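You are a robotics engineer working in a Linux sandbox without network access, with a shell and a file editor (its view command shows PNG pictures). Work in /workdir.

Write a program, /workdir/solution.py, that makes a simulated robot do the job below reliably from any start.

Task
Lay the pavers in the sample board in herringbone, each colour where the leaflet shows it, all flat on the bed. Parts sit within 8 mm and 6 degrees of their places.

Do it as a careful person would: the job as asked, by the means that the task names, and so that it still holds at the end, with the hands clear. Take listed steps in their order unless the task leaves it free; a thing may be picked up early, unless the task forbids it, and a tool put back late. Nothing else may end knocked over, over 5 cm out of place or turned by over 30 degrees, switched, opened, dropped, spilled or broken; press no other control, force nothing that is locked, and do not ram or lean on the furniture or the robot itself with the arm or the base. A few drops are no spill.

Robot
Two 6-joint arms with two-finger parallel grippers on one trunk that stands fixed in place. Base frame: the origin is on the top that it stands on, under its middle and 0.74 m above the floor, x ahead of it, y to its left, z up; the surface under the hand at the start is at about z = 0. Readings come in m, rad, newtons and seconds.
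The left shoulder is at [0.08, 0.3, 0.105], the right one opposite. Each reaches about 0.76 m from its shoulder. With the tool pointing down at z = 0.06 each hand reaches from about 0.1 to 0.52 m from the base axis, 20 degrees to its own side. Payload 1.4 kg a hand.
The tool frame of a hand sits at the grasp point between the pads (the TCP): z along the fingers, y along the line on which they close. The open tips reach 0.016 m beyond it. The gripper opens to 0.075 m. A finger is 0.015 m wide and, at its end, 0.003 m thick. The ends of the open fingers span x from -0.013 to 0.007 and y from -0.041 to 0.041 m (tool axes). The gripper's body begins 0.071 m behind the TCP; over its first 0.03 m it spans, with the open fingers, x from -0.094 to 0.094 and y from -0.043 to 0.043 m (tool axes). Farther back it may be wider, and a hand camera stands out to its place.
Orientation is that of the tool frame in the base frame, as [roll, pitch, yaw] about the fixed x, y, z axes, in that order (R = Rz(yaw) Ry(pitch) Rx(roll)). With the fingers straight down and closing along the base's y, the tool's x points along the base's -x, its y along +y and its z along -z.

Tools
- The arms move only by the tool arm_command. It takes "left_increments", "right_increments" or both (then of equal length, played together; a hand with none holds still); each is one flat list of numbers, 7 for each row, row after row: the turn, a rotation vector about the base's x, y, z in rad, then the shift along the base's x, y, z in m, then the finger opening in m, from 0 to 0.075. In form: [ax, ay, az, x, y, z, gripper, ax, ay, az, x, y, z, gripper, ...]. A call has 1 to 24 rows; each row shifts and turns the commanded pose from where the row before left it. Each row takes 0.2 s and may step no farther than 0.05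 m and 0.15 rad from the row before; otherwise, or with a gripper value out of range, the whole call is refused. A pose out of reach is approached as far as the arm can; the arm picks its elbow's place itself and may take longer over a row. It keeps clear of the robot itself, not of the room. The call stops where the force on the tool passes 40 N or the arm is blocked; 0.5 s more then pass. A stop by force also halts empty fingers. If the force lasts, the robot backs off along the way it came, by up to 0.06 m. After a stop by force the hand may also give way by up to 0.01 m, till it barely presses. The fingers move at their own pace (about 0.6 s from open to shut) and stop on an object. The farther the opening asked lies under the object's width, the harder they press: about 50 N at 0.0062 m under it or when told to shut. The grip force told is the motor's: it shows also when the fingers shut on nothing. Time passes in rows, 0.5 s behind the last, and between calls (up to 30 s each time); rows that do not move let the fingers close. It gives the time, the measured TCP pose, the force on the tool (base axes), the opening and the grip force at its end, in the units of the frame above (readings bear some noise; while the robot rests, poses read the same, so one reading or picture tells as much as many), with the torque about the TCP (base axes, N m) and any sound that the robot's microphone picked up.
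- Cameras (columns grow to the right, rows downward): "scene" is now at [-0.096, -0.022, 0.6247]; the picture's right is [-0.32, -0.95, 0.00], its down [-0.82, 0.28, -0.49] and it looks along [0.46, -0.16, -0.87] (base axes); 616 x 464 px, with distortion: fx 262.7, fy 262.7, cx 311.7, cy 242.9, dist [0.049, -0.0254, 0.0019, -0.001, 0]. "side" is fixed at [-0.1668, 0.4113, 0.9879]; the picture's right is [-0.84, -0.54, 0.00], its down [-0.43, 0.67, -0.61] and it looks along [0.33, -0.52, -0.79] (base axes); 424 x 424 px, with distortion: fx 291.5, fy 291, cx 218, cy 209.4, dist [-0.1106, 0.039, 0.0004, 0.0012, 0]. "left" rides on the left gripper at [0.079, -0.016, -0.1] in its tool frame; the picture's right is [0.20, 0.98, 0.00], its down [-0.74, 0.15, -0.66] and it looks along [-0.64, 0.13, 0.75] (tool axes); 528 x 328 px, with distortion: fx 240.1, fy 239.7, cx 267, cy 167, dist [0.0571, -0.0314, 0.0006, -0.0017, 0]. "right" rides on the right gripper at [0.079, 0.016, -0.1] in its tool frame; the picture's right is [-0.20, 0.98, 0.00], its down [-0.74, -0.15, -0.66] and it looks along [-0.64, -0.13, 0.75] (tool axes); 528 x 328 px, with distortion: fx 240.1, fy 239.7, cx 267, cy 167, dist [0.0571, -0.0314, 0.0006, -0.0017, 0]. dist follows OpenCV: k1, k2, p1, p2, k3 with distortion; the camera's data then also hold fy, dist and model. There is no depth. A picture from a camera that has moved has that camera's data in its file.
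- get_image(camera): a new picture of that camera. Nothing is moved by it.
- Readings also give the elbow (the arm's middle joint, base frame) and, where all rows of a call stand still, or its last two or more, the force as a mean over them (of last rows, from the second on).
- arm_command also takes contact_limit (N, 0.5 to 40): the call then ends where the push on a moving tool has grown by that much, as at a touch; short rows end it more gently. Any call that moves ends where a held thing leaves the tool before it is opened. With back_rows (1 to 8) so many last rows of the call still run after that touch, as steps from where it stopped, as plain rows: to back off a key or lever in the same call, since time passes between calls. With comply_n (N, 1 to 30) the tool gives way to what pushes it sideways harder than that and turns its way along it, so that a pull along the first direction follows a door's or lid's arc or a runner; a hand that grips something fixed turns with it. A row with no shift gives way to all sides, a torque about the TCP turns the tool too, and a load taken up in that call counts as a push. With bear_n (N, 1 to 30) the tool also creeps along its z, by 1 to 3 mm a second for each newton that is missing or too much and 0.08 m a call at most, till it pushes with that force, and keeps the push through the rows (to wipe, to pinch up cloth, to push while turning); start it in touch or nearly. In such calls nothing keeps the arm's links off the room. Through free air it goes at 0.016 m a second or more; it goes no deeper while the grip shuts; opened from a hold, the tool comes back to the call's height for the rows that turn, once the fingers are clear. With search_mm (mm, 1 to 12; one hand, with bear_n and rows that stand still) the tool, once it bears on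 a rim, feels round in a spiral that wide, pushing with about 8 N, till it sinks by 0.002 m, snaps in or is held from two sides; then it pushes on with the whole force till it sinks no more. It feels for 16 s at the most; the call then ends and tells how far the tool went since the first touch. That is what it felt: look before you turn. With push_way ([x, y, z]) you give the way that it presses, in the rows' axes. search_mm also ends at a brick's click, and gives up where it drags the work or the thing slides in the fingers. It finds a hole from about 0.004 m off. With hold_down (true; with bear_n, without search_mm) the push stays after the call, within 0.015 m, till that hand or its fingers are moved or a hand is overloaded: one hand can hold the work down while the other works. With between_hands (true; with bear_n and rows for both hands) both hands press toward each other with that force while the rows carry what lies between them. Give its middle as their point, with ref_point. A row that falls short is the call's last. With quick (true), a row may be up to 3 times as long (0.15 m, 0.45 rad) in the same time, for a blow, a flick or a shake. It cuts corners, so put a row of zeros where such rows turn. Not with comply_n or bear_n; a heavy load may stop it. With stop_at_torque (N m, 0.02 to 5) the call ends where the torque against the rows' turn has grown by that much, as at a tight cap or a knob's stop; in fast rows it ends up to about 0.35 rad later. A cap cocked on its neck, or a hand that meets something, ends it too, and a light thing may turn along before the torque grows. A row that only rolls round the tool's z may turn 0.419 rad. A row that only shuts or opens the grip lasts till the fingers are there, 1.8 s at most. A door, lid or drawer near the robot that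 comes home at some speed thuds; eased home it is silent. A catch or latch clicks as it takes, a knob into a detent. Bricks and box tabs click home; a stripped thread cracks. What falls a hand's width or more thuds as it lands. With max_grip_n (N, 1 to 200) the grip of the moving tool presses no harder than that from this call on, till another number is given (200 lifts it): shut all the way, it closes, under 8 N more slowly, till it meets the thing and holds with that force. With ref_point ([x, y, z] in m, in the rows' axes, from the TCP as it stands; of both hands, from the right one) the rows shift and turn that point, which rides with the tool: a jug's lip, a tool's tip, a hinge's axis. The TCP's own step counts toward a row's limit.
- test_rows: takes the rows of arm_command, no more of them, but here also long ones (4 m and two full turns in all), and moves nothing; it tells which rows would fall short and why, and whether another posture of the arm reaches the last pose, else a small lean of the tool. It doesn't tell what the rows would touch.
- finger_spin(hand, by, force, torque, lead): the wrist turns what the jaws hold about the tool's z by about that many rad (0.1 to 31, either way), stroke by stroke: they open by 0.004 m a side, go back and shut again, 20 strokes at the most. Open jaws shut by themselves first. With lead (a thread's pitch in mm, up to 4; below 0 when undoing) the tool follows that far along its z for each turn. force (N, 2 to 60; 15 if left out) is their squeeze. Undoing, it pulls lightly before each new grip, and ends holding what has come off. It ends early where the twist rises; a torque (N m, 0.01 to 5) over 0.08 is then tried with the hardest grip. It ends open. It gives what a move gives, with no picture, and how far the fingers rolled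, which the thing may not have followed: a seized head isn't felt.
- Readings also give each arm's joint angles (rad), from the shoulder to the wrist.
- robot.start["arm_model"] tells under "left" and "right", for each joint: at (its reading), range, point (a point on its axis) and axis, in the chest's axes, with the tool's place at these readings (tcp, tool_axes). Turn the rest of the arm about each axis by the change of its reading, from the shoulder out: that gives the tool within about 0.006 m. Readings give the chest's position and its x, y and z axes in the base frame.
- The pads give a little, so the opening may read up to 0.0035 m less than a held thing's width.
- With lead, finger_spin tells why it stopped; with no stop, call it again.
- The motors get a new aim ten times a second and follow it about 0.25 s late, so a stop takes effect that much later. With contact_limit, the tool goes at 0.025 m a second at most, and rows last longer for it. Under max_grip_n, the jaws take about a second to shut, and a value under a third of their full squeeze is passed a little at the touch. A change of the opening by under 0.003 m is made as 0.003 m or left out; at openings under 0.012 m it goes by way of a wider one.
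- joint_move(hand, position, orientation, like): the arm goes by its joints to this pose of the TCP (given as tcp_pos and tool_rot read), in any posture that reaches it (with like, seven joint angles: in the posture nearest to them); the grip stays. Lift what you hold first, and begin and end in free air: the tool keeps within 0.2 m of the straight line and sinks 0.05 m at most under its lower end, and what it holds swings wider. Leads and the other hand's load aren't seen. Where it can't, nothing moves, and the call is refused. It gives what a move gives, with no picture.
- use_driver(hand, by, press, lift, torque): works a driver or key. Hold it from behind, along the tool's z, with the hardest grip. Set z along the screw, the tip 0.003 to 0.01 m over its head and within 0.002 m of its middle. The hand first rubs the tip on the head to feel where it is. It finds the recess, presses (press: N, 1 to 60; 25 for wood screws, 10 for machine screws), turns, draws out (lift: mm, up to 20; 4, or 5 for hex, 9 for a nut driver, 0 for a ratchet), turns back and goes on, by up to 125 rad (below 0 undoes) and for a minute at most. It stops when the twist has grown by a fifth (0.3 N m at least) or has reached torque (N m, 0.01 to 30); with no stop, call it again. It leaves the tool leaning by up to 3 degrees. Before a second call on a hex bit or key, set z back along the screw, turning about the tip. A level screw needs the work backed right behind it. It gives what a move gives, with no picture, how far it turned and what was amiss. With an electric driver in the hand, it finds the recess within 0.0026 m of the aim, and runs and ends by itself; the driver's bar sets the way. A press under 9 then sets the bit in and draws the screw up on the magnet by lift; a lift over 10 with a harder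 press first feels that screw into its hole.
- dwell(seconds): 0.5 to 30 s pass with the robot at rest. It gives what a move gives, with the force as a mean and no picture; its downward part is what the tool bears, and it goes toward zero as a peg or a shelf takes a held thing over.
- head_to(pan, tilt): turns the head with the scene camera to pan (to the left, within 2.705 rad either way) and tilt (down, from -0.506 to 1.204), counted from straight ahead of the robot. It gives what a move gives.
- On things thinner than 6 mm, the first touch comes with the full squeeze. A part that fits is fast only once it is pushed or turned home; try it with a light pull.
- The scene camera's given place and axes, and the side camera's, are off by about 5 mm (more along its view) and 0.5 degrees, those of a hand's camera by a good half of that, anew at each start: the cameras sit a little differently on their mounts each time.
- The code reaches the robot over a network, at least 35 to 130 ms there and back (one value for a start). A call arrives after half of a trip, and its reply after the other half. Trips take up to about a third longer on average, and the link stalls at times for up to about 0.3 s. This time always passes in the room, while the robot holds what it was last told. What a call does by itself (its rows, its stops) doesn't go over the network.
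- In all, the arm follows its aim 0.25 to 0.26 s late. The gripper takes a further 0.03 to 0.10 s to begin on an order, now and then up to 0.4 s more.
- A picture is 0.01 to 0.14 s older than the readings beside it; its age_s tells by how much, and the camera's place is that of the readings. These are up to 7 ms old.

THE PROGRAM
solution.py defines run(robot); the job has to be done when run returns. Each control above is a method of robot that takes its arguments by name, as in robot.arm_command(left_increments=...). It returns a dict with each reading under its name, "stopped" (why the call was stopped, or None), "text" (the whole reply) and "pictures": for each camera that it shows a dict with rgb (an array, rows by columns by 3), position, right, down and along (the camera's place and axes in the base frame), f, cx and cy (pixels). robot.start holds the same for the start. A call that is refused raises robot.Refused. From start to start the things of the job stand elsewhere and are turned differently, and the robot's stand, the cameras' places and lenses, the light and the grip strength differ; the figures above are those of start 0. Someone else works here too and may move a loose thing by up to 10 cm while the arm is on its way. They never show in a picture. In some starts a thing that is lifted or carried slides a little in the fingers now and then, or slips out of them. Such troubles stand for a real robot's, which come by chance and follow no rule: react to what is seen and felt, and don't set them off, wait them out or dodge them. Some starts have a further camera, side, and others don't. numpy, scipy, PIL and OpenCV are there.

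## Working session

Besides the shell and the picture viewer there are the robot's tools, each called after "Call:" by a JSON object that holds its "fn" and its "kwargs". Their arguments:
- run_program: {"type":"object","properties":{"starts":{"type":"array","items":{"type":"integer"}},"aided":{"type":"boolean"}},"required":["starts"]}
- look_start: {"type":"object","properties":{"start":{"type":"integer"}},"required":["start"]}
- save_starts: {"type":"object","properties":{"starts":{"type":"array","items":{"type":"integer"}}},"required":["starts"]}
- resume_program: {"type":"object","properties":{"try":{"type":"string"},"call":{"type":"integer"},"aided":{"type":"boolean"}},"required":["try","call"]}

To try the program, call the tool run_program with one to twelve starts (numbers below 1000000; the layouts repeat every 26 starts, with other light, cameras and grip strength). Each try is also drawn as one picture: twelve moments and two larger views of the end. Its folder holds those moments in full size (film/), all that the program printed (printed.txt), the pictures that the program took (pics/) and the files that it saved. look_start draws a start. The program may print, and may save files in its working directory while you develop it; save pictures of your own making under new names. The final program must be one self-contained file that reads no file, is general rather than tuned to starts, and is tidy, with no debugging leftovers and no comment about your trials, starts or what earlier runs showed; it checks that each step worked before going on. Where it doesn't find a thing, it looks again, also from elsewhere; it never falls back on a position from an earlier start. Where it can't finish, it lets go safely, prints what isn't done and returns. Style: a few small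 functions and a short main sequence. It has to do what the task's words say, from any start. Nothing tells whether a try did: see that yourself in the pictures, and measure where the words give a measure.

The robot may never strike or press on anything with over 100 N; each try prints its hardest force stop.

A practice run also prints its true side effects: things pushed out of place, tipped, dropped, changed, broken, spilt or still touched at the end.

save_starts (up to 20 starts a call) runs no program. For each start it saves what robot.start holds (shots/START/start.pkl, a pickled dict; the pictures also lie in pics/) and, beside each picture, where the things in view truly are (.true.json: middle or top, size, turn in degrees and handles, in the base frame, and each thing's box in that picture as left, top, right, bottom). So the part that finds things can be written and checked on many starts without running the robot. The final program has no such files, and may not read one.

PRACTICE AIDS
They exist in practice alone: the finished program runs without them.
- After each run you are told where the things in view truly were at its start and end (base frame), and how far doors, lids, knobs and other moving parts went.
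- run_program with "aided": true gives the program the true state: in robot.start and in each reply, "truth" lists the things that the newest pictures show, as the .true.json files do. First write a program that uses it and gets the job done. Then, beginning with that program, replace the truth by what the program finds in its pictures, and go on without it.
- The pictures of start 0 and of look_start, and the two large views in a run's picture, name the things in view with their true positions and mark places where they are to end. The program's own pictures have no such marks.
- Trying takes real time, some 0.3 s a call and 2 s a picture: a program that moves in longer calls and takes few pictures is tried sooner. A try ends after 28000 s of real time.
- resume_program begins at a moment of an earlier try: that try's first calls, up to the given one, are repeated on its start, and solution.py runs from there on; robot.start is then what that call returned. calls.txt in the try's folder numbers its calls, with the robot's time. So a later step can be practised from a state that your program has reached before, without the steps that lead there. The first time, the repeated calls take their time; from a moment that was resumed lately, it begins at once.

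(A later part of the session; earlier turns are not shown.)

```bash
cd /workdir && cat src/z_debug.py dev/mk.sh dev/lib.py dev/u1.py dev/u3.py dev/ed.py
```

```text
# ================= development harness (not part of the final program)
import pickle,time,os,sys,traceback
np.set_printoptions(precision=1,suppress=True,linewidth=200,formatter={'float':lambda v:'%5.1f'%v})
_L=[];_O=[];_S={'n':0,'clock':0,'truth':[],'pic':0};_ev=[]
def _log(*a):
    _O.append('%4d %6.1f '%(_S['n'],_S['clock'])+' '.join(str(x) for x in a))
def _say(*a): _log('!!',*a);_ev.append('%d:'%_S['n']+' '.join(str(x) for x in a))
class _R:
    def __init__(s,r): s.r=r;s.start=r.start;s.Refused=r.Refused;_L.append(('start',{},r.start))
    def __getattr__(s,n):
        def f(**k):
            o=getattr(s.r,n)(**k);_S['n']+=1;_S['clock']=o.get('clock',_S['clock'])
            if o.get('truth'): _S['truth']=o['truth']
            _L.append((n,k,{a:b for a,b in o.items() if a!='text'}))
            if o.get('stopped'): _say('STOPPED',o['stopped'][:90])
            for a in o:
                if 'reach' in a or 'short' in a or 'sound' in a or 'heard' in a: _say(a[:10],str(o[a])[:120])
            return o
        return f
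def _ov(view,scene,things):
    im=view.rgb.astype(np.uint8)[...,::-1].copy();im[view.usable==0]=im[view.usable==0]//4*3+np.uint8([30,0,0])
    im=cv2.resize(im,None,fx=2,fy=2,interpolation=cv2.INTER_CUBIC)
    try:
        for p in visible_edges(view,scene,things)[2]: cv2.circle(im,tuple(np.round(((p+.5)*2-.5)*4).astype(int)),4,(0,255,0),-1,cv2.LINE_AA,2)
    except Exception: pass
    return im
def _u(T): e=untwist(T);return np.r_[e[:3]*1e3,np.degrees(e[3:])]
_align=align
def align(view,scene,doubt,*a,**k):
    import copy
    p0={m:m.place for m in doubt};d0=dict(doubt);idx={id(t):i for i,t in enumerate(scene)}
    r=_align(view,scene,doubt,*a,**k)
    if not np.allclose(view.mount,np.eye(4)):
        th=list(r);_log('  align','cam' if view in doubt else 'held',_u(inv(p0[view if view in doubt else th[0]])@(view if view in doubt else th[0]).place),' '.join('%.2f'%x for x in r.values()),'sd',norm(doubt[view if view in doubt else th[0]],axis=1)*[1e3,1e3,1e3,57,57,57])
        if a!=((4,),): cv2.imwrite('ov%04d%s.jpg'%(_S['n'],'c' if view in doubt else 'h'),_ov(view,scene,th),[1,80])
        _A.append(dict(n=_S['n'],mount=view.mount,place=p0.get(view,view.place),after=view.place,usable=np.packbits(view.usable),scene=[(t.kind,p0.get(t,t.place),d0.get(t),t.place) for t in scene],cam=d0.get(view),args=a))
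    return r
_A=[]
def _wrap(name,pre=None,post=None,owner=None):
    g=globals();f=getattr(owner,name,None) if owner else g.get(name)
    if f is None: return
    def w(*a,**k):
        if pre: pre(*a,**k)
        r=f(*a,**k)
        if post: post(r,*a,**k)
        return r
    setattr(owner,name,w) if owner else g.__setitem__(name,w)
def _desc(t): return '%s(%.3f,%.3f,%.3f,%.0f)'%(t.kind,*t.place[:3,3],np.degrees(np.arctan2(t.place[1,0],t.place[0,0])))
def _post_survey(r,w,*a,**k):
    _say('survey',len(w.loose),'+',len(w.laid));_log(*[_desc(t) for t in w.scene() if t not in w.laid]);cv2.imwrite('clear%04d.png'%_S['n'],np.uint8(w.clear*255)[::-1,::-1])
_wrap('survey',post=_post_survey)
_wrap('fill',pre=lambda w,s:_log('==== FILL',len(w.laid)+1,s))
def _pre_pick(w,arm,p,g,*a): _log('pick',arm.side,_desc(p),'lean %.2f'%np.arcsin(g[0,2]*-1),'q',np.degrees(arm.joints_for(p.place@g)))
_wrap('pick',pre=_pre_pick,post=lambda r,w,arm,*a:_log('picked hold',_u(inv(arm.hold)@pose(*TIP)@inv(DOWN)),'tips',np.median(arm.tip_shifts,0)*1e3 if arm.tip_shifts else None,'bias',np.degrees(arm.bias[:6]),arm.bias[6:9]*1e3) if r else _say('pick failed'))
_wrap('set_down',post=lambda r,*a:_say('relay',r))
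_wrap('drag_nearer',pre=lambda *a:_say('drag'))
def _post_lower(r,w,arm,aim,bottom,*a,**k):
    if not r: return _say('lower: lost',arm.opening)
    B=w.board.place;M=inv(B)@arm.held.place;A=inv(B)@aim;e=_u(M@inv(A));e[:2]=(M-A)[:2,3]*1e3;e[2]=(M[2,3]-THICK/2)*1e3
    _log('lower %.0f'%(bottom*1e3),'err',e,'miss %.1f'%(miss(arm.held,aim)*1e3),'aim',A[:2,3]*1e3,'lag',np.round((arm.command-arm.joints)*1e3).astype(int).tolist())
_h={}
_wrap('find_hold',pre=lambda w,arm,v:_h.update(h=arm.hold),post=lambda r,w,arm,v:None if arm.hold is _h['h'] else _say('slid',_u(inv(_h['h'])@arm.hold)))
_wrap('lower_to',post=_post_lower)
_wrap('insert',post=lambda r,*a:None if r else _say('insert',r))
def _nom(i): k,c,r=PATTERN[i][:3];return slot_of((k,c,r,0,0))
def _laid(w):
    out=[]
    for i,p in enumerate(w.laid):
        M=inv(w.board.place)@p.place;d=(M[:2,3]-_nom(i)[:2,3])*1e3;y=(np.degrees(np.arctan2(M[1,0],M[0,0]))+45)%90-45;out.append('%.1f,%.1f,%.1f'%(*d,y))
    return ' | '.join(out)
_wrap('lay',post=lambda r,w,*a:_log('laid',r,_laid(w)))
_run=run
def run(robot):
    t0=time.process_time()
    try: _run(_R(robot))
    except Exception: _say('CRASH',traceback.format_exc()[-900:])
    finally:
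        open('trace.txt','w').write('\n'.join(_O)+'\n')
        for n,k,o in _L[1:]:
            if 'pictures' in o: o['pictures']={c:dict(p) for c,p in o['pictures'].items()}
        pickle.dump(_L,open('log.pkl','wb'));pickle.dump(_A,open('align.pkl','wb'))
        print('cpu %.0f;'%(time.process_time()-t0),'; '.join(e[:70] for e in _ev)[:900])
#!/bin/bash
cd /workdir; cat src/[a-y]_*.py > solution.py; [ "$1" = clean ] || cat src/z_debug.py >> solution.py; python -m py_compile solution.py && wc -l solution.py
import sys,pickle,glob,time;sys.path.insert(0,'/workdir/dev')
for _f in sorted(glob.glob('/workdir/src/[a-y]_*.py')): exec(compile(open(_f).read(),_f,'exec'))
from mont import mont
from truth import truth,start
np.set_printoptions(precision=1,suppress=True,linewidth=200,formatter={'float':lambda v:'%5.1f'%v})
def overlay(view,scene,things=None,scale=2,mask=False):
    im=view.rgb.astype(np.uint8)[...,::-1].copy()
    if mask: im[view.usable==0]=im[view.usable==0]//2+np.uint8([60,0,0])
    im=cv2.resize(im,None,fx=scale,fy=scale,interpolation=cv2.INTER_CUBIC)
    if scene:
      for p in visible_edges(view,scene,things or scene)[2]: cv2.circle(im,tuple(np.round(((p+.5)*scale-.5)*4).astype(int)),4,(0,255,0),-1,cv2.LINE_AA,2)
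    return im
def true_board(T):
    t=[t for t in T if t['name']=='sample board'][0];return pose(*t['centre'][:2],yaw=np.radians(t['yaw']))@pose(y=-.0165)
exec(open('dev/lib.py').read())
E=[]
for s in range(int(sys.argv[1]),int(sys.argv[2])):
    d=start(s);v=View(d['pictures']['scene']);m=colour_masks(v);b,q=find_board(v,m);ps=[p for p,q in find_pavers(v,m) if q>.68];T=truth(s)
    tp=np.array([t['centre'][:2] for t in T if 'paver' in t['name']]);D=lambda:np.array([norm(tp-p.place[:2,3],axis=1).min() for p in ps])*1e3
    d0=D();th=ps+([b] if b else []);c0=v.place
    align(v,th,{v:spatial(.005,.01),**{t:planar(.05,.1) for t in th}},(4,4,4));d1=D()
    print(s,'%.2f'%q,b and (untwist(inv(true_board(T))@b.place)[[0,1,5]]*1e3),len(ps),'%.0f %.0f -> %.0f %.0f'%(d0.mean(),d0.max(),d1.mean(),d1.max()));E.append([d0.mean(),d0.max(),d1.mean(),d1.max()])
print(np.mean(E,0),np.max(E,0))
exec(open('dev/lib.py').read())
class R: pass
ims=[]
ref={v.name:v.camera() for v in pickle.load(open('/tmp/views3.pkl','rb'))}
for s in(11,9,23):
    L=pickle.load(open(f'runs/006_start{s}/log.pkl','rb'));r=R();r.start=L[0][2];w=World(r);w.board=new_board(true_board(truth(s)));arm=w.arms[1]
    for i,(n,kw,o) in enumerate(L[1:],1):
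        if n=='arm_command': b=arm.joints;arm.read(o);arm.forget(.08+1.5*norm(arm.joints-b))
        if n=='get_image' and i<80:
            r.get_image=lambda camera:o;p0=arm.place();t0=time.time();f=look_at_board(w,arm);e=untwist(inv(p0)@arm.place())
            k=f'{s}:{i}';d=''
            if k in ref: d=untwist(inv(w.board.place@ref[k]@inv(arm.picture().mount))@arm.place())*[1e3,1e3,1e3,57,57,57]
            if k in('11:28','9:36','23:48','11:52'): ims.append(overlay(arm.picture(),[w.board],scale=1.5,mask=True));print(k,d)
            if 0: print(k,f and '%.2f'%f[w.board],e[:3]*1e3,np.degrees(e[3:]),'sd',norm(arm.doubt()[0],axis=1)[:3]*1e3,d)
    print(np.degrees(arm.bias[:6]),arm.bias[6:9]*1e3)
mont(ims,'/tmp/a.png',2,1)
def sub(f,a,b):
    f='/workdir/src/'+f;s=open(f).read();assert s.count(a)>=1,(f,a);open(f,'w').write(s.replace(a,b,1))
def cut(f,a,b,new):
    """replace from a up to (not incl.) b; b=None: to the end"""
    f='/workdir/src/'+f;s=open(f).read();i=s.index(a);j=s.index(b,i+1) if b else len(s);open(f,'w').write(s[:i]+new+s[j:])
```

```bash
cd /workdir && python dev/u1.py 0 26; python dev/u3.py; cat dev/truth.py dev/u2.py | head -60
```

```text
0 0.86 [  4.5   1.7  17.6] 12 19 39 -> 9 15
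1 0.88 [  0.2  -3.3   8.5] 12 6 11 -> 4 6
2 0.86 [ -1.0  -2.0   0.4] 12 4 6 -> 2 4
3 0.91 [  3.7   5.8  -1.0] 7 11 14 -> 7 10
4 0.90 [ -0.8   7.3   7.9] 10 7 16 -> 7 8
5 0.72 [  6.5  -6.7  -9.8] 11 4 6 -> 11 15
6 0.90 [ -2.9  -6.3   5.9] 8 6 9 -> 7 11
7 0.91 [  9.5   5.2 -12.0] 11 15 18 -> 12 14
8 0.86 [ -3.5  -2.5   1.7] 11 7 11 -> 5 7
9 0.90 [  4.5  -7.2  -1.0] 10 8 11 -> 8 13
10 0.89 [  8.1  -1.5 -10.2] 12 15 21 -> 9 12
11 0.89 [  5.9  -0.5  -0.3] 12 10 16 -> 7 11
12 0.89 [ -4.2   1.8  -1.3] 12 11 14 -> 5 8
13 0.66 [ -5.2  -1.9  -2.1] 12 10 16 -> 5 8
14 0.90 [  1.5  -3.5   8.0] 10 6 9 -> 3 5
15 0.87 [  0.6   3.7  -6.7] 9 7 8 -> 5 5
16 0.90 [  2.1  -4.3  -0.1] 12 6 8 -> 5 9
17 0.90 [ -8.8  -0.2   0.2] 13 12 15 -> 9 11
18 0.88 [  2.8  -5.2   0.0] 11 10 17 -> 6 7
19 0.89 [  1.1  -2.3  -0.7] 9 1 2 -> 2 4
20 0.88 [  3.8  -0.2 -11.4] 10 8 16 -> 3 4
21 0.90 [ -5.7   3.4   4.4] 12 5 8 -> 7 9
22 0.88 [ -1.6  -0.3   3.5] 10 5 7 -> 2 5
23 0.90 [  1.6  -5.9 -11.8] 12 4 8 -> 5 9
24 0.59 [ -4.8   5.0 -10.6] 13 10 13 -> 9 11
25 0.80 [ -9.0   4.1  14.5] 9 16 21 -> 10 13
[  8.7  13.0   6.3   8.9] [ 19.2  39.2  11.5  15.1]
11:28 [  2.5   3.3   5.2   1.9  -1.1   0.0]
11:52 
[ -0.7  -0.8  -0.7  -2.0   0.4  -1.8] [-13.8   0.0  -2.4]
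9:36 [ -5.1   7.7  -2.5   2.8   2.3   0.7]
[  0.1  -0.5  -1.5  -3.5   0.7  -0.6] [-23.4  -2.8  -5.1]
23:48 [  3.3  -1.9  -3.1  -0.8  -0.2  -0.4]
[ -0.3   0.0  -1.2  -1.7   1.7  -3.8] [-14.0  -5.4  -0.4]
import json,glob,numpy as np,pickle
def truth(s):
    out=[]
    for f in sorted(glob.glob(f'/workdir/shots/{s}/pics/*.true.json')):
        for t in json.load(open(f))['things']:
            if not any(t['name']==o['name'] and np.allclose(t['centre'],o['centre'],atol=2e-3) for o in out): out.append(t)
    return out
def start(s): return pickle.load(open(f'/workdir/shots/{s}/start.pkl','rb'))
if __name__=='__main__':
  for s in range(40):
    T=truth(s); d=start(s)
    from collections import Counter
    b=[t for t in T if t['name']=='sample board'][0]
    x=[t for t in T if t['name'].startswith('box')]
    p=d['pictures']['scene']
    print(s,dict(Counter(t['name'][:4] for t in T)),b['centre'],b['size'],b['yaw'],[ (t['centre'][:2]) for t in x],{tuple(t['size']) for t in T if 'paver' in t['name']},list(d['pictures'])[3:],p['position'],p['f'],p['rgb'].shape[:2],d['pictures']['left']['f'],d['pictures']['left']['rgb'].shape[:2])
def true_bodies(s):
    import vis
    T=truth(s);out=[];k=0
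    for t in T:
        if t['name']=='sample board': out.append(vis.Body(vis.flat(*t['centre'][:2],0,np.radians(t['yaw']))@vis.flat(0,-.0165,0),vis.board_parts()))
    d=start(s)
    for t in T:
        if 'paver' in t['name']:
            col='buff'
            if 'clay' in t['name']:
                col='dark'
                for ss in (s%26,s%26+26):
                  if ss<40:
                    for p in start(ss)['pictures'].values():
                        v=vis.View(p);M=vis.flat(*t['centre'],np.radians(t['yaw']))
                        uv=v.project(vis.apply(M,[[a,0,.01] for a in(-.03,0,.03)]))
                        if p['rgb'].shape[0]>400 and (vis.feat(vis.sample(v.rgb,uv[None])[0])[:,1]>.6).any(): col='red'
            out.append(vis.Body(vis.flat(*t['centre'][:2],.0125,np.radians(t['yaw'])),[(np.zeros(3),np.array(t['size'])/2,col)]))
    return out
exec(open('dev/lib.py').read())
ims=[]
for s in (2,10,12,15,22,23,25,3,4,5,13,24):
    d=start(s);v=View(d['pictures']['scene']);m=colour_masks(v);B=true_board(truth(s));c=v.project(B[:3,3]).astype(int)
    lab=np.argmax([m[k] for k in TONES],0);col=np.uint8([(200,120,50),(120,170,190),(0,120,230),(0,200,0),(0,0,220),(60,60,60),(0,255,255),(255,255,255)])[lab]
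    sl=np.s_[max(c[1]-75,0):c[1]+70,max(c[0]-90,0):c[0]+90];ims+=[v.rgb.astype(np.uint8)[...,::-1][sl],col[sl]]
mont(ims,'/tmp/a.png',6,1.45)
```

View /tmp/a.png

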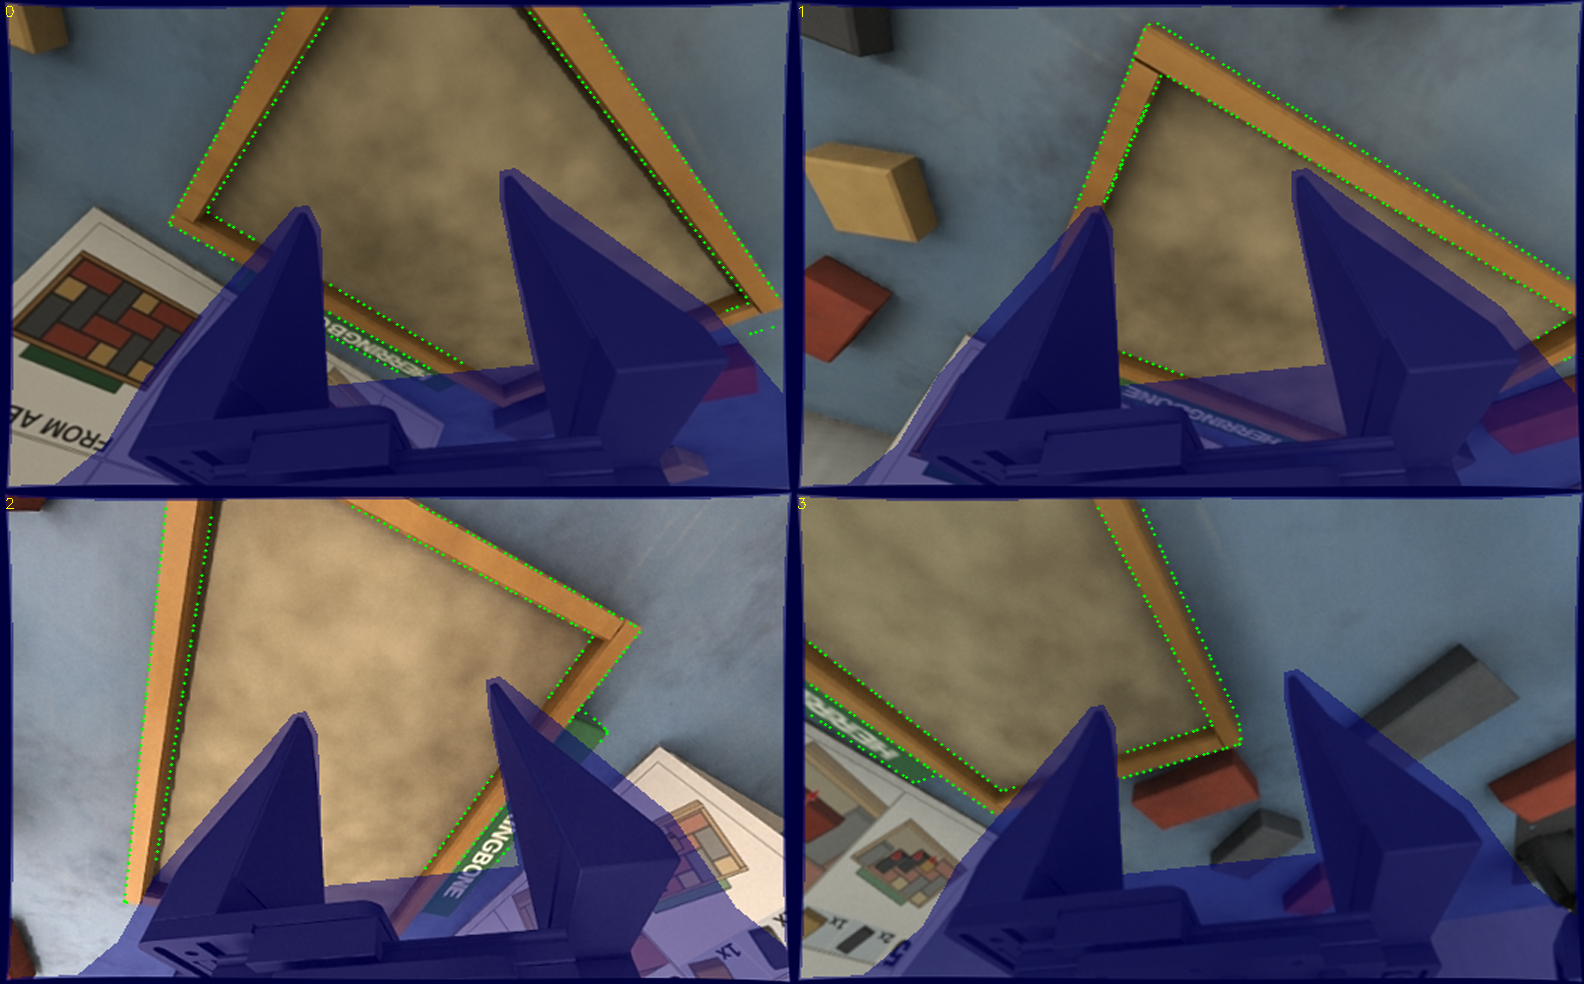

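```bash
cd /workdir && dev/mk.sh
```

```text
1038 solution.py
```

Call:
{"fn": "run_program", "kwargs": {"starts": [19]}}

```text
start 19: the program ran to its end; ended at 625 s after 475 calls; force stops 0; side effects: none; picture: runs/011_start19/film.png
truly, at the start (base frame, m): sample board middle [0.386, -0.017, 0.013], turned -89.0 degrees; clay paver middle [0.148, 0.17, 0.013], turned -174.0 degrees; clay paver middle [0.042, -0.12, 0.013], turned 121.0 degrees; clay paver middle [0.292, 0.531, 0.013], turned 179.0 degrees; clay paver middle [0.436, -0.242, 0.013], turned 11.0 degrees; clay paver middle [0.191, 0.38, 0.013], turned -1.0 degrees; clay paver middle [0.272, -0.31, 0.013], turned 29.0 degrees; clay paver middle [0.569, 0.496, 0.013], turned -15.0 degrees; clay paver middle [0.168, -0.431, 0.013], turned 71.0 degrees; clay paver middle [0.594, 0.277, 0.013], turned 14.0 degrees; clay paver middle [0.42, -0.348, 0.013], turned -16.0 degrees; half paver middle [0.181, -0.02, 0.013], turned -81.0 degrees; half paver middle [0.109, 0.03, 0.013], turned 1.0 degrees; half paver middle [0.309, 0.249, 0.013], turned 51.0 degrees; half paver middle [0.488, -0.48, 0.013], turned -152.0 degrees; leaflet middle [0.655, -0.09, 0.133], turned -91.0 degrees
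truly, at the end (base frame, m): sample board middle [0.386, -0.017, 0.013], turned -89.0 degrees; clay paver middle [0.34, 0.035, 0.025], turned 91.0 degrees; clay paver middle [0.042, -0.12, 0.013], turned 121.0 degrees; clay paver middle [0.396, -0.014, 0.025], turned 89.0 degrees; clay paver middle [0.449, -0.064, 0.025], turned 91.0 degrees; clay paver middle [0.289, 0.085, 0.025], turned -89.0 degrees; clay paver middle [0.366, 0.113, 0.025], turned -179.0 degrees; clay paver middle [0.569, 0.496, 0.013], turned -15.0 degrees; clay paver middle [0.422, -0.145, 0.025], turned -178.0 degrees; clay paver middle [0.594, 0.277, 0.013], turned 14.0 degrees; clay paver middle [0.421, 0.064, 0.025], turned -179.0 degrees; half paver middle [0.444, 0.114, 0.025], turned 91.0 degrees; half paver middle [0.109, 0.03, 0.013], turned 1.0 degrees; half paver middle [0.447, 0.012, 0.025], turned 1.0 degrees; half paver middle [0.488, -0.48, 0.013], turned -152.0 degrees
Not done: drag; 9 of 14 pavers are laid.
cpu 49; 24:survey 15 + 0; 41:slid [  0.6   0.1  -0.9  -0.0  -2.3   0.0]; 84:relay True; 149:relay True; 185:slid [  0.1  -0.1  -0.2   0.0  -0.8   0.0]; 451:pick failed; 475:survey 5 + 9; 475:drag
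```

View /workdir/runs/011_start19/film.png

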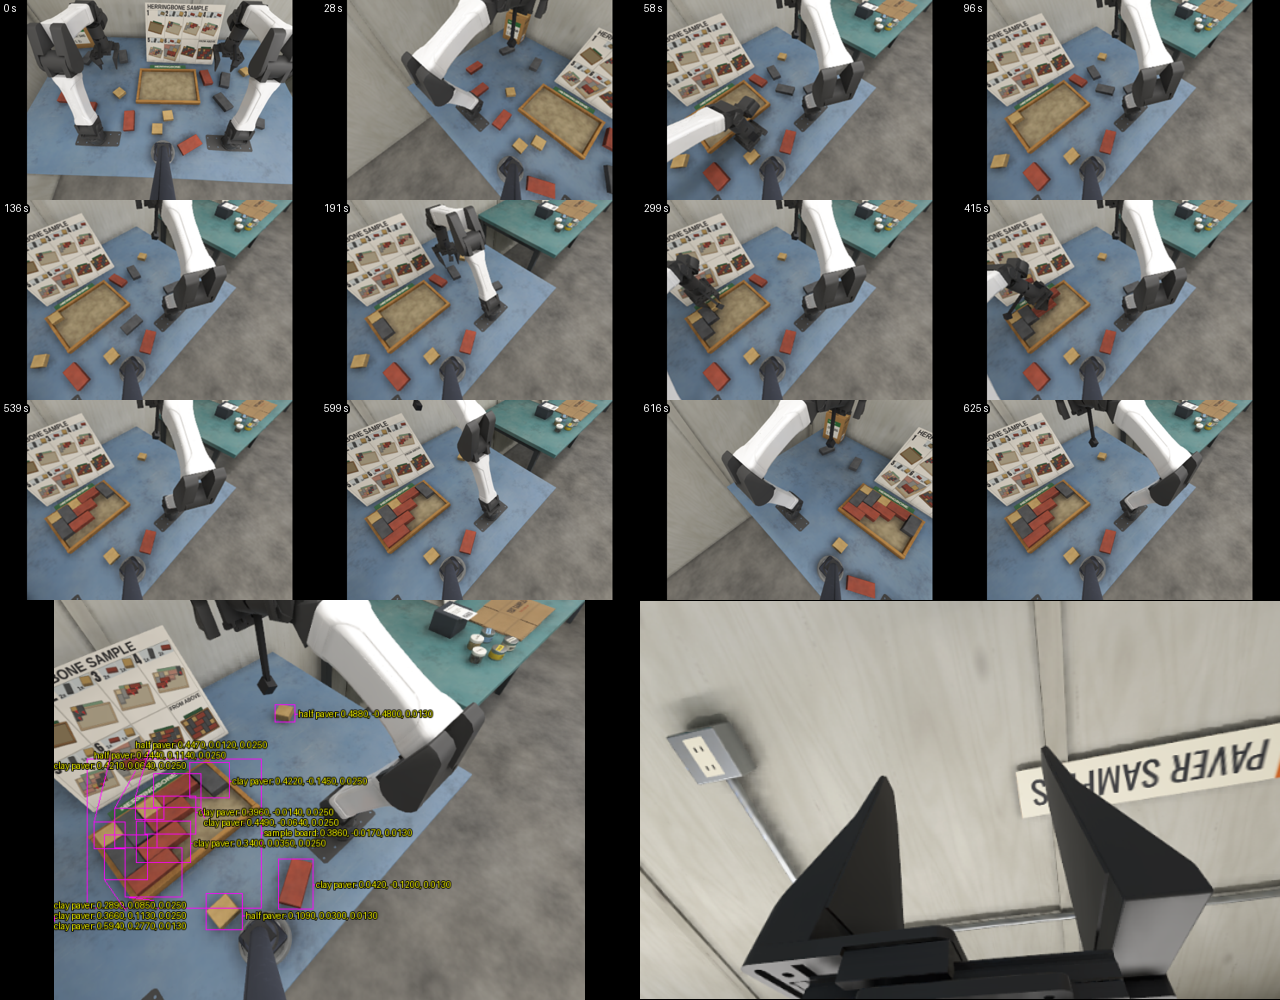

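```bash
cd /workdir && grep -v "  align" runs/011_start19/trace.txt | cut -c1-200 | head -150
```

```text
  24   39.3 !! survey 15 + 0
  24   39.3 board(0.368,-0.020,0.000,-89) buff(0.181,-0.019,0.013,8) buff(0.109,0.027,0.013,1) red(0.292,0.533,0.013,-2) red(0.040,-0.124,0.013,121) red(0.148,0.173,0.013,6) red(0.436,-0.242,0.013,11)
  24   39.3 ==== FILL 1 ('buff', 0, 0, -0.5, 0.3)
  24   39.3 pick left buff(0.181,-0.019,0.013,-172) lean -0.15 q [-71.7  17.9 104.5  59.2  -8.5 -100.2]
  37   61.5 picked hold [ -0.9  -0.7   2.1   0.2 -10.9  -0.2] tips [ -1.0   0.4   2.5] bias [  0.2   0.3   0.4   0.6   1.2   0.5] [ -0.7  -0.1   1.4]
  41   70.1 !! slid [  0.6   0.1  -0.9  -0.0  -2.3   0.0]
  43   73.4 lower 48 err [ -0.2   1.8  50.9   0.5  -0.3  -0.3] miss 2.1 aim [-128.0  76.0] lag [5, 16, -23, 14, 6, -6]
  45   75.3 lower 43 err [ -0.5   0.9  46.8  -0.2   0.0  -0.3] miss 1.0 aim [-128.0  76.0] lag [-3, 21, -17, 10, 6, 14]
  47   77.1 lower 41 err [ -0.4  -0.2  40.8  -1.2   0.4   0.3] miss 0.6 aim [-128.0  76.0] lag [-2, 16, -13, 5, 6, 9]
  49   78.8 lower 35 err [ -0.8  -0.1  35.4  -1.8   0.7   0.2] miss 1.0 aim [-128.0  76.0] lag [-4, 19, -24, 8, 6, -4]
  51   80.9 lower 29 err [  0.0   0.7  23.5  -1.0   0.3   0.2] miss 0.6 aim [-128.0  76.0] lag [-5, -44, 20, -15, 9, -6]
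  53   82.7 lower 22 err [  1.2  -0.8  21.6  -0.2   0.1   0.1] miss 1.2 aim [-130.2  78.2] lag [5, -45, 20, -17, 8, -8]
  55   84.0 lower 22 err [  0.8  -0.8  21.9   0.1   0.1  -0.0] miss 0.8 aim [-130.2  78.2] lag [5, -36, 7, -5, 13, -8]
  60   89.3 laid True 0.9,0.3,-0.4
  60   89.3 ==== FILL 2 ('dark', 0, 1.5, -0.5, 1.3)
  60   89.3 pick right dark(0.273,-0.311,0.013,29) lean -0.00 q [  2.3  -0.6 127.1  53.6  -0.0  26.9]
  74  112.3 picked hold [  0.8   0.6   4.0   0.1   0.2   0.1] tips [  0.0  -0.6   0.9] bias [ -0.4   0.1   0.4   0.2   0.8  -0.1] [  2.7  -1.8   1.7]
  84  127.0 !! relay True
  84  127.0 pick left dark(0.160,-0.120,0.013,-90) lean -0.15 q [-77.1  39.4  72.5  59.7  -2.2 -14.9]
  98  150.6 picked hold [ -1.0  -0.6   2.0  -0.3  -8.4  -0.2] tips [ -1.1   0.5   2.9] bias [ -0.2  -1.1   1.1   0.4   0.2   2.5] [  2.3  -1.2  -6.4]
 104  160.0 lower 51 err [ -0.7  -0.7  51.8  -0.7   0.1   0.8] miss 1.4 aim [-128.0  -0.8] lag [-2, 0, 11, -10, 12, 5]
 106  162.2 lower 43 err [ -1.3   0.5  44.4  -0.2   0.2   0.3] miss 1.6 aim [-128.0  -0.8] lag [-3, 1, 13, -12, 6, -10]
 108  163.7 lower 41 err [ -0.6   0.9  41.1  -0.2   0.4   0.4] miss 1.0 aim [-128.0  -0.8] lag [-5, -1, 14, -12, 5, -10]
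 110  165.4 lower 36 err [ -0.4   0.3  35.8  -0.1   0.1   0.0] miss 0.5 aim [-128.0   1.3] lag [-6, 0, 14, -13, 7, -8]
 112  167.1 lower 31 err [ -1.4  -0.9  28.9  -0.1   0.2   0.0] miss 1.4 aim [-128.0   1.3] lag [-5, 2, 5, -9, 4, -8]
 114  168.4 lower 29 err [ -0.8  -0.1  28.5  -0.1   0.0  -0.0] miss 0.8 aim [-128.0   1.3] lag [-5, 1, 3, -9, -13, -5]
 116  170.1 lower 23 err [  1.7   0.4  25.1   0.3  -0.0   0.0] miss 1.7 aim [-130.2   1.3] lag [-4, 0, 12, -13, 11, -5]
 118  171.6 lower 23 err [  0.8   1.1  23.0   0.3   0.0   0.1] miss 1.2 aim [-130.2   1.3] lag [3, 5, 10, -7, 10, -9]
 120  173.0 lower 23 err [  0.1  -0.9  19.8   0.1   0.2  -0.1] miss 0.9 aim [-130.2   1.3] lag [4, 4, 4, 0, 9, -10]
 125  178.4 laid True 1.3,1.6,-0.3 | 0.2,-0.1,-0.2
 125  178.4 ==== FILL 3 ('dark', 1, 0.5, -1.7, 0.3)
 125  178.4 pick right dark(0.419,-0.352,0.013,-16) lean -0.00 q [ -8.5  30.8  86.1  62.0  -0.6  -7.0]
 139  199.6 picked hold [  0.1   0.6   4.5   0.2   0.2  -0.3] tips [  0.1  -0.6   0.8] bias [ -0.6  -0.2   0.5   0.3   0.8  -0.1] [  3.3  -1.4   1.1]
 149  214.9 !! relay True
 149  214.9 pick left dark(0.160,-0.120,0.013,-90) lean -0.15 q [-77.4  39.3  72.8  59.4  -1.8 -15.5]
 171  243.5 picked hold [ -1.3  -0.7   2.2  -0.3  -8.3  -0.1] tips [ -1.0   0.5   2.9] bias [ -0.2  -0.8   0.5   0.9  -0.1   3.0] [  2.6  -0.6  -7.0]
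 177  253.6 lower 50 err [ -1.7  -0.3  51.7  -0.2  -0.2   0.3] miss 1.9 aim [-76.6  50.0] lag [0, -1, 14, -9, 10, 3]
 179  255.7 lower 43 err [ -2.9   1.0  42.1   0.1   0.3   0.4] miss 3.3 aim [-76.7  50.0] lag [-2, -1, 11, -7, 6, 4]
 181  257.2 lower 41 err [ -1.0  -0.1  41.8  -0.3  -0.3  -0.1] miss 1.1 aim [-77.1  50.0] lag [-2, 1, 11, -10, -13, -11]
 183  258.9 lower 36 err [  1.0   0.1  33.7  -0.2  -0.2  -0.2] miss 1.2 aim [-79.4  50.0] lag [-3, 3, -3, 5, 7, -9]
 185  260.6 !! slid [  0.1  -0.1  -0.2   0.0  -0.8   0.0]
 185  260.6 lower 29 err [  0.8   0.1  30.2   0.6   0.0  -0.1] miss 0.8 aim [-79.5  50.0] lag [-2, 2, 5, -1, 10, 5]
 187  262.6 lower 25 err [ -1.0  -0.5  23.6   0.3   0.5   0.0] miss 1.1 aim [-79.6  52.2] lag [8, 5, 1, -2, 5, -9]
 189  263.9 lower 23 err [ -0.8  -0.5  23.6   0.2   0.5   0.0] miss 0.9 aim [-79.7  52.2] lag [8, 7, 2, -6, 5, -9]
 194  269.0 laid True 0.1,0.6,-0.1 | -2.2,-1.7,-0.2 | -1.6,-1.3,-0.3
 194  269.0 ==== FILL 4 ('buff', 2, 0, -2.9, 0.3)
 194  269.0 pick left buff(0.309,0.248,0.013,51) lean -0.30 q [-14.3  -2.7 127.4  48.5  15.4  61.1]
 206  284.0 picked hold [  1.5  -0.9   4.2  -0.3 -17.7   0.0] tips [ -1.0   0.5   2.9] bias [ -0.1  -0.9  -0.0   0.4  -0.3   3.0] [  0.5   0.9  -3.8]
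 212  292.4 lower 46 err [  0.2   2.0  48.1  -0.7   0.4   0.1] miss 1.9 aim [-27.1  76.0] lag [5, 4, -5, -6, 13, 8]
 214  294.4 lower 41 err [  0.6   2.3  47.0  -0.8   0.4   0.1] miss 2.2 aim [-27.3  76.0] lag [6, 14, -4, -4, -10, 8]
 216  296.4 lower 41 err [ -2.1  -4.2  24.2  -2.5   1.0   0.1] miss 4.9 aim [-27.4  76.0] lag [6, -40, 25, -13, -4, 8]
 218  298.8 lower 26 err [ -2.1  -4.1  24.7  -1.2  -0.0   0.1] miss 4.5 aim [-27.6  76.0] lag [5, -39, 23, -27, 18, -10]
 220  300.6 lower 27 err [ -0.7   0.4  24.2  -0.0  -0.3   0.2] miss 0.7 aim [-27.6  76.0] lag [6, -39, 12, -17, 12, -14]
 222  302.2 lower 21 err [  1.9   1.2  22.6   0.7  -0.6  -0.3] miss 2.1 aim [-28.9  78.2] lag [5, -34, 9, -7, 17, -10]
 224  303.8 lower 21 err [  1.9   1.5  21.4   0.7  -0.7  -0.2] miss 2.1 aim [-28.9  78.2] lag [5, -36, 15, -4, 21, 10]
 226  305.4 lower 21 err [  2.0   1.5  21.4   0.9  -0.8  -0.1] miss 2.2 aim [-28.9  78.2] lag [5, -35, 15, 5, 23, 8]
 228  307.0 lower 21 err [  2.0   1.6  21.5   1.0  -0.9   0.0] miss 2.2 aim [-28.9  78.2] lag [5, -35, 18, 10, 26, 6]
 230  308.6 lower 21 err [  2.0   1.6  21.5   1.2  -1.1  -0.0] miss 2.2 aim [-28.9  78.2] lag [5, -33, 19, 18, 28, -10]
 232  310.1 lower 21 err [  1.9   1.6  21.6   1.5  -1.3  -0.0] miss 2.2 aim [-28.9  78.2] lag [5, -27, 11, 32, 30, -11]
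 237  315.7 laid True 0.7,0.1,-0.2 | -3.0,-1.8,-0.2 | -4.0,-1.3,0.6 | -0.3,1.2,-0.3
 237  315.7 ==== FILL 5 ('red', 3.5, 0, -3.5, 0.3)
 237  315.7 pick right red(0.436,-0.242,0.013,11) lean -0.30 q [  9.3  18.6 104.0  39.5   0.1   2.1]
 251  338.2 picked hold [  0.5   0.7   3.9   0.0 -17.6   0.2] tips [  0.1  -0.6   0.7] bias [ -0.4  -0.3   0.5   0.4   0.5  -0.2] [  2.9  -0.4   0.8]
 257  347.7 lower 48 err [  1.3  -1.7  45.7  -1.0  -1.3   0.1] miss 1.9 aim [ 52.8  76.0] lag [2, -1, 9, -14, 18, 11]
 259  349.5 lower 41 err [ -0.6  -1.2  39.8  -1.0  -0.9   0.1] miss 1.6 aim [ 52.8  76.0] lag [1, -3, 6, -14, 14, 11]
 261  350.8 lower 41 err [ -0.1  -0.5  39.7  -1.1  -0.3   0.2] miss 0.9 aim [ 52.8  76.0] lag [-4, -6, 11, -17, 12, 8]
 263  352.8 lower 34 err [ -0.6  -0.5  34.7  -0.9  -0.3   0.1] miss 0.8 aim [ 50.6  76.0] lag [0, -4, 10, -21, 13, -10]
 265  354.6 lower 29 err [ -0.1  -0.2  28.1  -1.0  -0.3  -0.4] miss 0.8 aim [ 50.6  76.0] lag [-3, -5, 8, -19, 13, -4]
 267  356.5 lower 22 err [ -0.3  -1.4  24.1  -0.6  -0.1   0.2] miss 1.7 aim [ 50.6  78.2] lag [-6, -5, 16, -31, 12, 12]
 269  358.1 lower 21 err [ -1.0   0.4  21.9  -0.3   0.1   0.4] miss 1.1 aim [ 50.5  78.2] lag [-7, -6, 21, -34, 12, 9]
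 271  359.4 lower 21 err [ -0.9   0.5  16.6  -0.1   0.0   0.2] miss 1.0 aim [ 50.4  78.2] lag [-8, -4, -1, -8, -4, -6]
 276  364.7 laid True -1.0,-0.9,0.0 | -2.7,-2.1,-0.4 | -3.2,-2.4,0.5 | -0.8,0.9,0.1 | -2.2,1.3,0.5
 276  364.7 ==== FILL 6 ('red', 2.5, 1, -2.9, 1.3)
 276  364.7 pick left red(0.292,0.533,0.013,-2) lean -0.30 q [ 47.0  10.8 113.6  44.3 -12.7 -50.3]
 292  387.9 picked hold [  0.3  -0.8   3.4  -0.2 -17.7  -0.3] tips [ -1.0   0.5   2.9] bias [ -0.1  -0.6   0.0   0.5  -0.6   3.1] [ -0.6   3.0  -3.3]
 298  398.3 lower 47 err [ -2.0  -2.2  43.8  -1.1   1.3   0.0] miss 2.5 aim [ -1.1  26.1] lag [8, -7, 18, -19, -19, -6]
 300  400.1 lower 41 err [ -0.9  -1.1  41.5  -1.0   0.9  -0.2] miss 1.6 aim [ -1.2  26.2] lag [7, -7, 20, -28, -14, -1]
 302  401.5 lower 41 err [ -0.1  -0.6  39.5  -1.0   0.6  -0.2] miss 1.0 aim [ -1.1  26.3] lag [5, -8, 13, -24, -10, 8]
 304  402.9 lower 41 err [  0.4  -0.3  39.5  -0.9   0.6  -0.2] miss 0.7 aim [ -1.1  26.5] lag [6, -8, 14, -25, -12, 6]
 306  404.8 lower 34 err [  1.1   0.1  32.6  -0.9   0.5  -0.0] miss 1.0 aim [ -2.9  27.3] lag [9, -7, 8, -17, -10, -6]
 308  406.4 lower 29 err [  0.7   0.8  28.7  -0.9   0.5   0.1] miss 0.7 aim [ -2.9  27.3] lag [8, -8, 8, -14, -10, -8]
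 310  408.3 lower 23 err [ -0.1  -1.7  22.4  -1.5   0.5   0.1] miss 2.1 aim [ -2.9  27.3] lag [8, -7, 5, -16, -4, -10]
 312  409.8 lower 21 err [ -0.3  -1.6  22.3  -1.5   0.6  -0.0] miss 2.0 aim [ -2.9  27.3] lag [8, -8, 10, -28, 21, -11]
 314  411.6 lower 21 err [ -0.4  -1.6  22.3  -1.4   0.5  -0.0] miss 1.9 aim [ -2.9  27.3] lag [10, -7, 13, -37, 19, -14]
 316  413.1 lower 21 err [ -0.4  -1.6  22.3  -1.4   0.5  -0.1] miss 2.0 aim [ -2.9  27.3] lag [12, -9, 22, -51, 18, -14]
 318  414.7 lower 21 err [ -0.4  -1.7  22.3  -1.4   0.5  -0.1] miss 2.1 aim [ -2.9  27.3] lag [14, -7, 24, -60, 17, -16]
 323  420.2 laid True -1.0,-0.9,0.0 | -2.7,-2.1,-0.4 | -2.5,-1.8,0.1 | -0.1,0.7,0.3 | -1.6,1.3,-0.2 | -1.5,-1.5,-0.1
 323  420.2 ==== FILL 7 ('dark', 5, 0.5, 0.5, 0.3)
 323  420.2 pick right dark(0.167,-0.435,0.013,-109) lean -0.15 q [-55.6 -19.3 140.8  52.1  -6.8 -52.2]
 337  443.7 picked hold [ -0.9   0.7   4.1   0.0  -8.2  -0.2] tips [  0.1  -0.6   0.7] bias [ -0.4  -0.5   0.3   0.8   0.5  -0.5] [  2.8  -2.0  -1.1]
 343  453.7 lower 47 err [  1.3  -1.3  44.3  -0.3  -0.5   0.3] miss 1.6 aim [128.8  50.0] lag [-3, 2, 1, -5, 8, -8]
 345  455.3 lower 41 err [ -0.0   0.6  41.0   0.0  -0.3  -0.1] miss 0.6 aim [129.0  50.0] lag [-2, 1, 4, -6, 9, -7]
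 347  457.1 lower 36 err [  0.7   0.9  36.4   0.1  -0.2  -0.3] miss 1.1 aim [128.0  50.0] lag [-3, 1, 5, -7, 14, -4]
 349  458.9 lower 31 err [ -0.2  -0.1  31.6  -0.1   0.0  -0.4] miss 0.5 aim [128.0  50.0] lag [-3, 0, 7, -9, 15, -1]
 351  460.5 lower 29 err [ -0.3  -0.3  27.8  -0.2   0.2  -0.1] miss 0.5 aim [128.0  50.0] lag [-2, 1, 2, -4, 11, 17]
 353  462.5 lower 23 err [ -1.2  -0.2  25.0   0.1   0.3   0.3] miss 1.6 aim [130.2  52.2] lag [-9, 7, 5, -8, 8, 12]
 355  464.2 lower 21 err [ -0.9  -0.8  20.6  -0.4   0.0   0.3] miss 1.2 aim [130.2  52.2] lag [-12, 7, 2, -7, 9, 12]
 357  465.6 lower 20 err [ -0.5  -0.6  20.3  -0.5  -0.0   0.3] miss 0.8 aim [130.2  52.2] lag [-13, 5, 4, -11, 9, 12]
 362  470.6 laid True -1.0,-0.9,0.0 | -2.7,-2.1,-0.4 | -2.5,-1.8,0.1 | -1.2,1.1,-0.1 | -2.7,2.1,0.1 | -3.0,-0.7,0.4 | -0.8,-0.6,0.7
 362  470.6 ==== FILL 8 ('red', 1.5, 2, -1.7, 2.0)
 362  470.6 pick left red(0.148,0.173,0.013,6) lean -0.15 q [-51.3 -22.9 142.9  55.3   7.4  53.9]
 376  493.8 picked hold [ -0.6  -0.7   3.2  -0.0  -9.2  -0.3] tips [ -1.0   0.5   2.9] bias [ -0.1  -0.5   0.0   0.2   0.0   3.1] [ -0.5   3.2  -1.3]
 382  503.7 lower 46 err [ -2.4  -1.2  40.6  -0.9   0.8   0.1] miss 2.6 aim [-52.3 -28.6] lag [7, -30, 15, -13, -10, 11]
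 384  505.4 lower 41 err [ -1.5  -0.6  38.3  -0.7   0.6   0.3] miss 1.8 aim [-52.3 -28.6] lag [2, -30, 7, -10, -10, 7]
 386  507.0 lower 40 err [ -0.2   0.4  38.2  -0.5   0.2   0.2] miss 0.5 aim [-52.2 -28.6] lag [2, -35, 5, -5, -13, -9]
 388  508.8 lower 33 err [ -0.1  -0.7  34.2  -0.5   0.1  -0.1] miss 0.9 aim [-53.7 -26.4] lag [7, -34, 11, -13, -10, -8]
 390  510.6 lower 29 err [  0.2  -0.1  30.8  -0.4  -0.1  -0.1] miss 0.3 aim [-53.7 -26.4] lag [6, -35, 19, -21, -9, -6]
 392  512.5 lower 26 err [ -1.0  -2.3  23.7  -0.6  -0.1  -0.0] miss 2.4 aim [-53.7 -26.4] lag [7, -33, 10, -19, -7, -8]
 394  514.1 lower 22 err [ -0.8  -2.6  23.2  -0.8  -0.3  -0.0] miss 2.8 aim [-53.7 -26.5] lag [9, 2, 6, -26, -3, -10]
 396  515.7 lower 22 err [ -0.9  -2.6  22.8  -0.7  -0.2  -0.0] miss 2.8 aim [-53.7 -26.6] lag [9, 6, 6, -35, 12, -10]
 398  517.4 lower 22 err [ -0.4  -2.3  21.7  -0.7  -0.3  -0.0] miss 2.5 aim [-53.7 -26.3] lag [11, 7, 3, -38, 13, -13]
 400  518.9 lower 21 err [ -0.4  -2.5  21.7  -0.7  -0.3  -0.0] miss 2.7 aim [-53.7 -26.0] lag [11, 8, 3, -47, 21, -12]
 402  520.5 lower 21 err [ -0.5  -2.6  21.6  -0.8  -0.3  -0.0] miss 2.8 aim [-53.7 -25.9] lag [14, 10, 4, -55, 21, -16]
 407  525.8 laid True -1.9,0.0,0.2 | -2.0,-2.0,0.3 | -1.7,1.5,0.2 | -2.0,1.2,-0.2 | -3.1,2.1,0.0 | -1.6,0.4,-1.1 | 0.5,-1.6,0.9 | -2.2,-3.0,-0.4
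 407  525.8 ==== FILL 9 ('red', 0.5, 3, -0.5, 0.7)
 407  525.8 pick left red(0.191,0.380,0.013,-1) lean 0.15 q [ 20.9  -5.2 133.4  59.7   3.0 -25.0]
 419  542.7 picked hold [ -0.4  -0.6   3.1  -0.5   8.3  -0.0] tips [ -1.0   0.5   2.9] bias [ -0.0  -0.5   0.1   0.0  -0.2   3.0] [ -1.3   2.8  -0.7]
 425  552.2 lower 48 err [ -0.6   3.6  45.2   0.4   0.8   0.0] miss 3.7 aim [-102.0 -81.9] lag [-8, -29, 14, 4, 5, -4]
 427  554.0 lower 41 err [ -0.1   0.1  40.6  -0.4   0.4   0.1] miss 0.2 aim [-102.0 -81.9] lag [-8, -28, 12, 5, 3, -6]
 429  556.1 lower 35 err [  1.6  -1.2  36.1  -0.1  -0.1  -0.3] miss 1.8 aim [-102.0 -78.9] lag [5, -30, 16, 1, 2, -8]
 431  557.9 lower 31 err [  0.2  -0.9  30.8  -0.0  -0.3  -0.4] miss 1.2 aim [-102.0 -78.8] lag [7, 3, 9, 7, 3, -6]
 433  559.5 lower 29 err [  0.1   0.4  30.4   0.1  -0.5  -0.2] miss 0.6 aim [-102.0 -78.8] lag [6, 8, 11, 7, 5, 10]
 435  561.4 lower 25 err [ -0.9   0.1  24.9  -0.3  -0.1   0.4] miss 1.0 aim [-104.2 -78.8] lag [4, 8, 9, 7, 7, 7]
 437  563.0 lower 22 err [ -1.1  -0.1  24.3  -0.4  -0.1   0.3] miss 1.2 aim [-104.2 -78.8] lag [5, 13, 8, 3, -1, -11]
 439  564.7 lower 22 err [ -0.9  -0.1  24.2  -0.6  -0.1   0.1] miss 0.9 aim [-104.2 -78.8] lag [4, 18, 8, -1, -1, -11]
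 444  569.7 laid True 0.3,0.2,0.1 | -0.0,-1.0,0.3 | 1.3,1.8,1.0 | -0.2,-1.1,-0.2 | -3.0,2.3,-0.1 | 1.0,1.6,-1.6 | 0.5,-1.6,0.9 | -0.5,-1.8,-0.3 | 0.4,-1.5,-0.4
 444  569.7 ==== FILL 10 ('dark', 4, 1.5, 1.0, 1.3)
 444  569.7 pick left dark(-0.119,0.452,0.013,90) lean 0.30 q [126.2  15.5 113.6  64.9   9.7 -38.9]
 451  583.6 !! pick failed
 475  625.3 !! survey 5 + 9
 475  625.3 board(0.368,-0.020,0.000,-89) buff(0.110,0.027,0.013,1) red(0.042,-0.123,0.013,121) dark(0.594,0.276,0.013,13) dark(0.566,0.494,0.013,165) buff(0.485,-0.479,0.013,27)
 475  625.3 !! drag
```

```bash
cd /workdir && cat dev/v11.py; python dev/v11.py 011_start19 left 205 234; python dev/v11.py 011_start19 left 38 58
```

```text
exec(open('dev/lib.py').read())
np.set_printoptions(formatter={'float':lambda v:'%4.0f'%v})
L=pickle.load(open(sys.argv[1]+'/log.pkl','rb'));side=sys.argv[2];lo,hi=int(sys.argv[3]),int(sys.argv[4])
class R: pass
r=R();r.start=L[0][2];a=Arm(r,side);C=tool_at(a.joints);c0=a.joints;q0=a.joints
for i in range(1,hi):
    n,k,o=L[i]
    if n=='arm_command' and side+'_increments' in k:
        rows=np.reshape(k[side+'_increments'],(-1,7));a.read(o)
        for w in rows: C[:3,:3]=twist([0,0,0,*w[:3]])[:3,:3]@C[:3,:3];C[:3,3]+=w[3:6]
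        if o['stopped'] or any('out of' in x for x in o): C=tool_at(a.joints)
        c=joints_at(C);s=''
        if L[i+1][0]=='get_image':
            p=L[i+1][2]['pictures'][side];q=joints_at(inv(a.foot)@View(p).place@inv(a.mount));s=(q-a.joints)*1e3
        if i>=lo: print(i,'%2d'%len(rows),'dc',(c-c0)*1e3,'dq',(a.joints-q0)*1e3,'lag',(c-a.joints)*1e3,'creep',s)
        c0=c;q0=a.joints
print(p['position'],p['right'],p['age_s'])Traceback (most recent call last):
  File "/workdir/dev/v11.py", line 3, in <module>
    L=pickle.load(open(sys.argv[1]+'/log.pkl','rb'));side=sys.argv[2];lo,hi=int(sys.argv[3]),int(sys.argv[4])
                  ~~~~^^^^^^^^^^^^^^^^^^^^^^^^^^^^^
FileNotFoundError: [Errno 2] No such file or directory: '011_start19/log.pkl'
Traceback (most recent call last):
  File "/workdir/dev/v11.py", line 3, in <module>
    L=pickle.load(open(sys.argv[1]+'/log.pkl','rb'));side=sys.argv[2];lo,hi=int(sys.argv[3]),int(sys.argv[4])
                  ~~~~^^^^^^^^^^^^^^^^^^^^^^^^^^^^^
FileNotFoundError: [Errno 2] No such file or directory: '011_start19/log.pkl'
```

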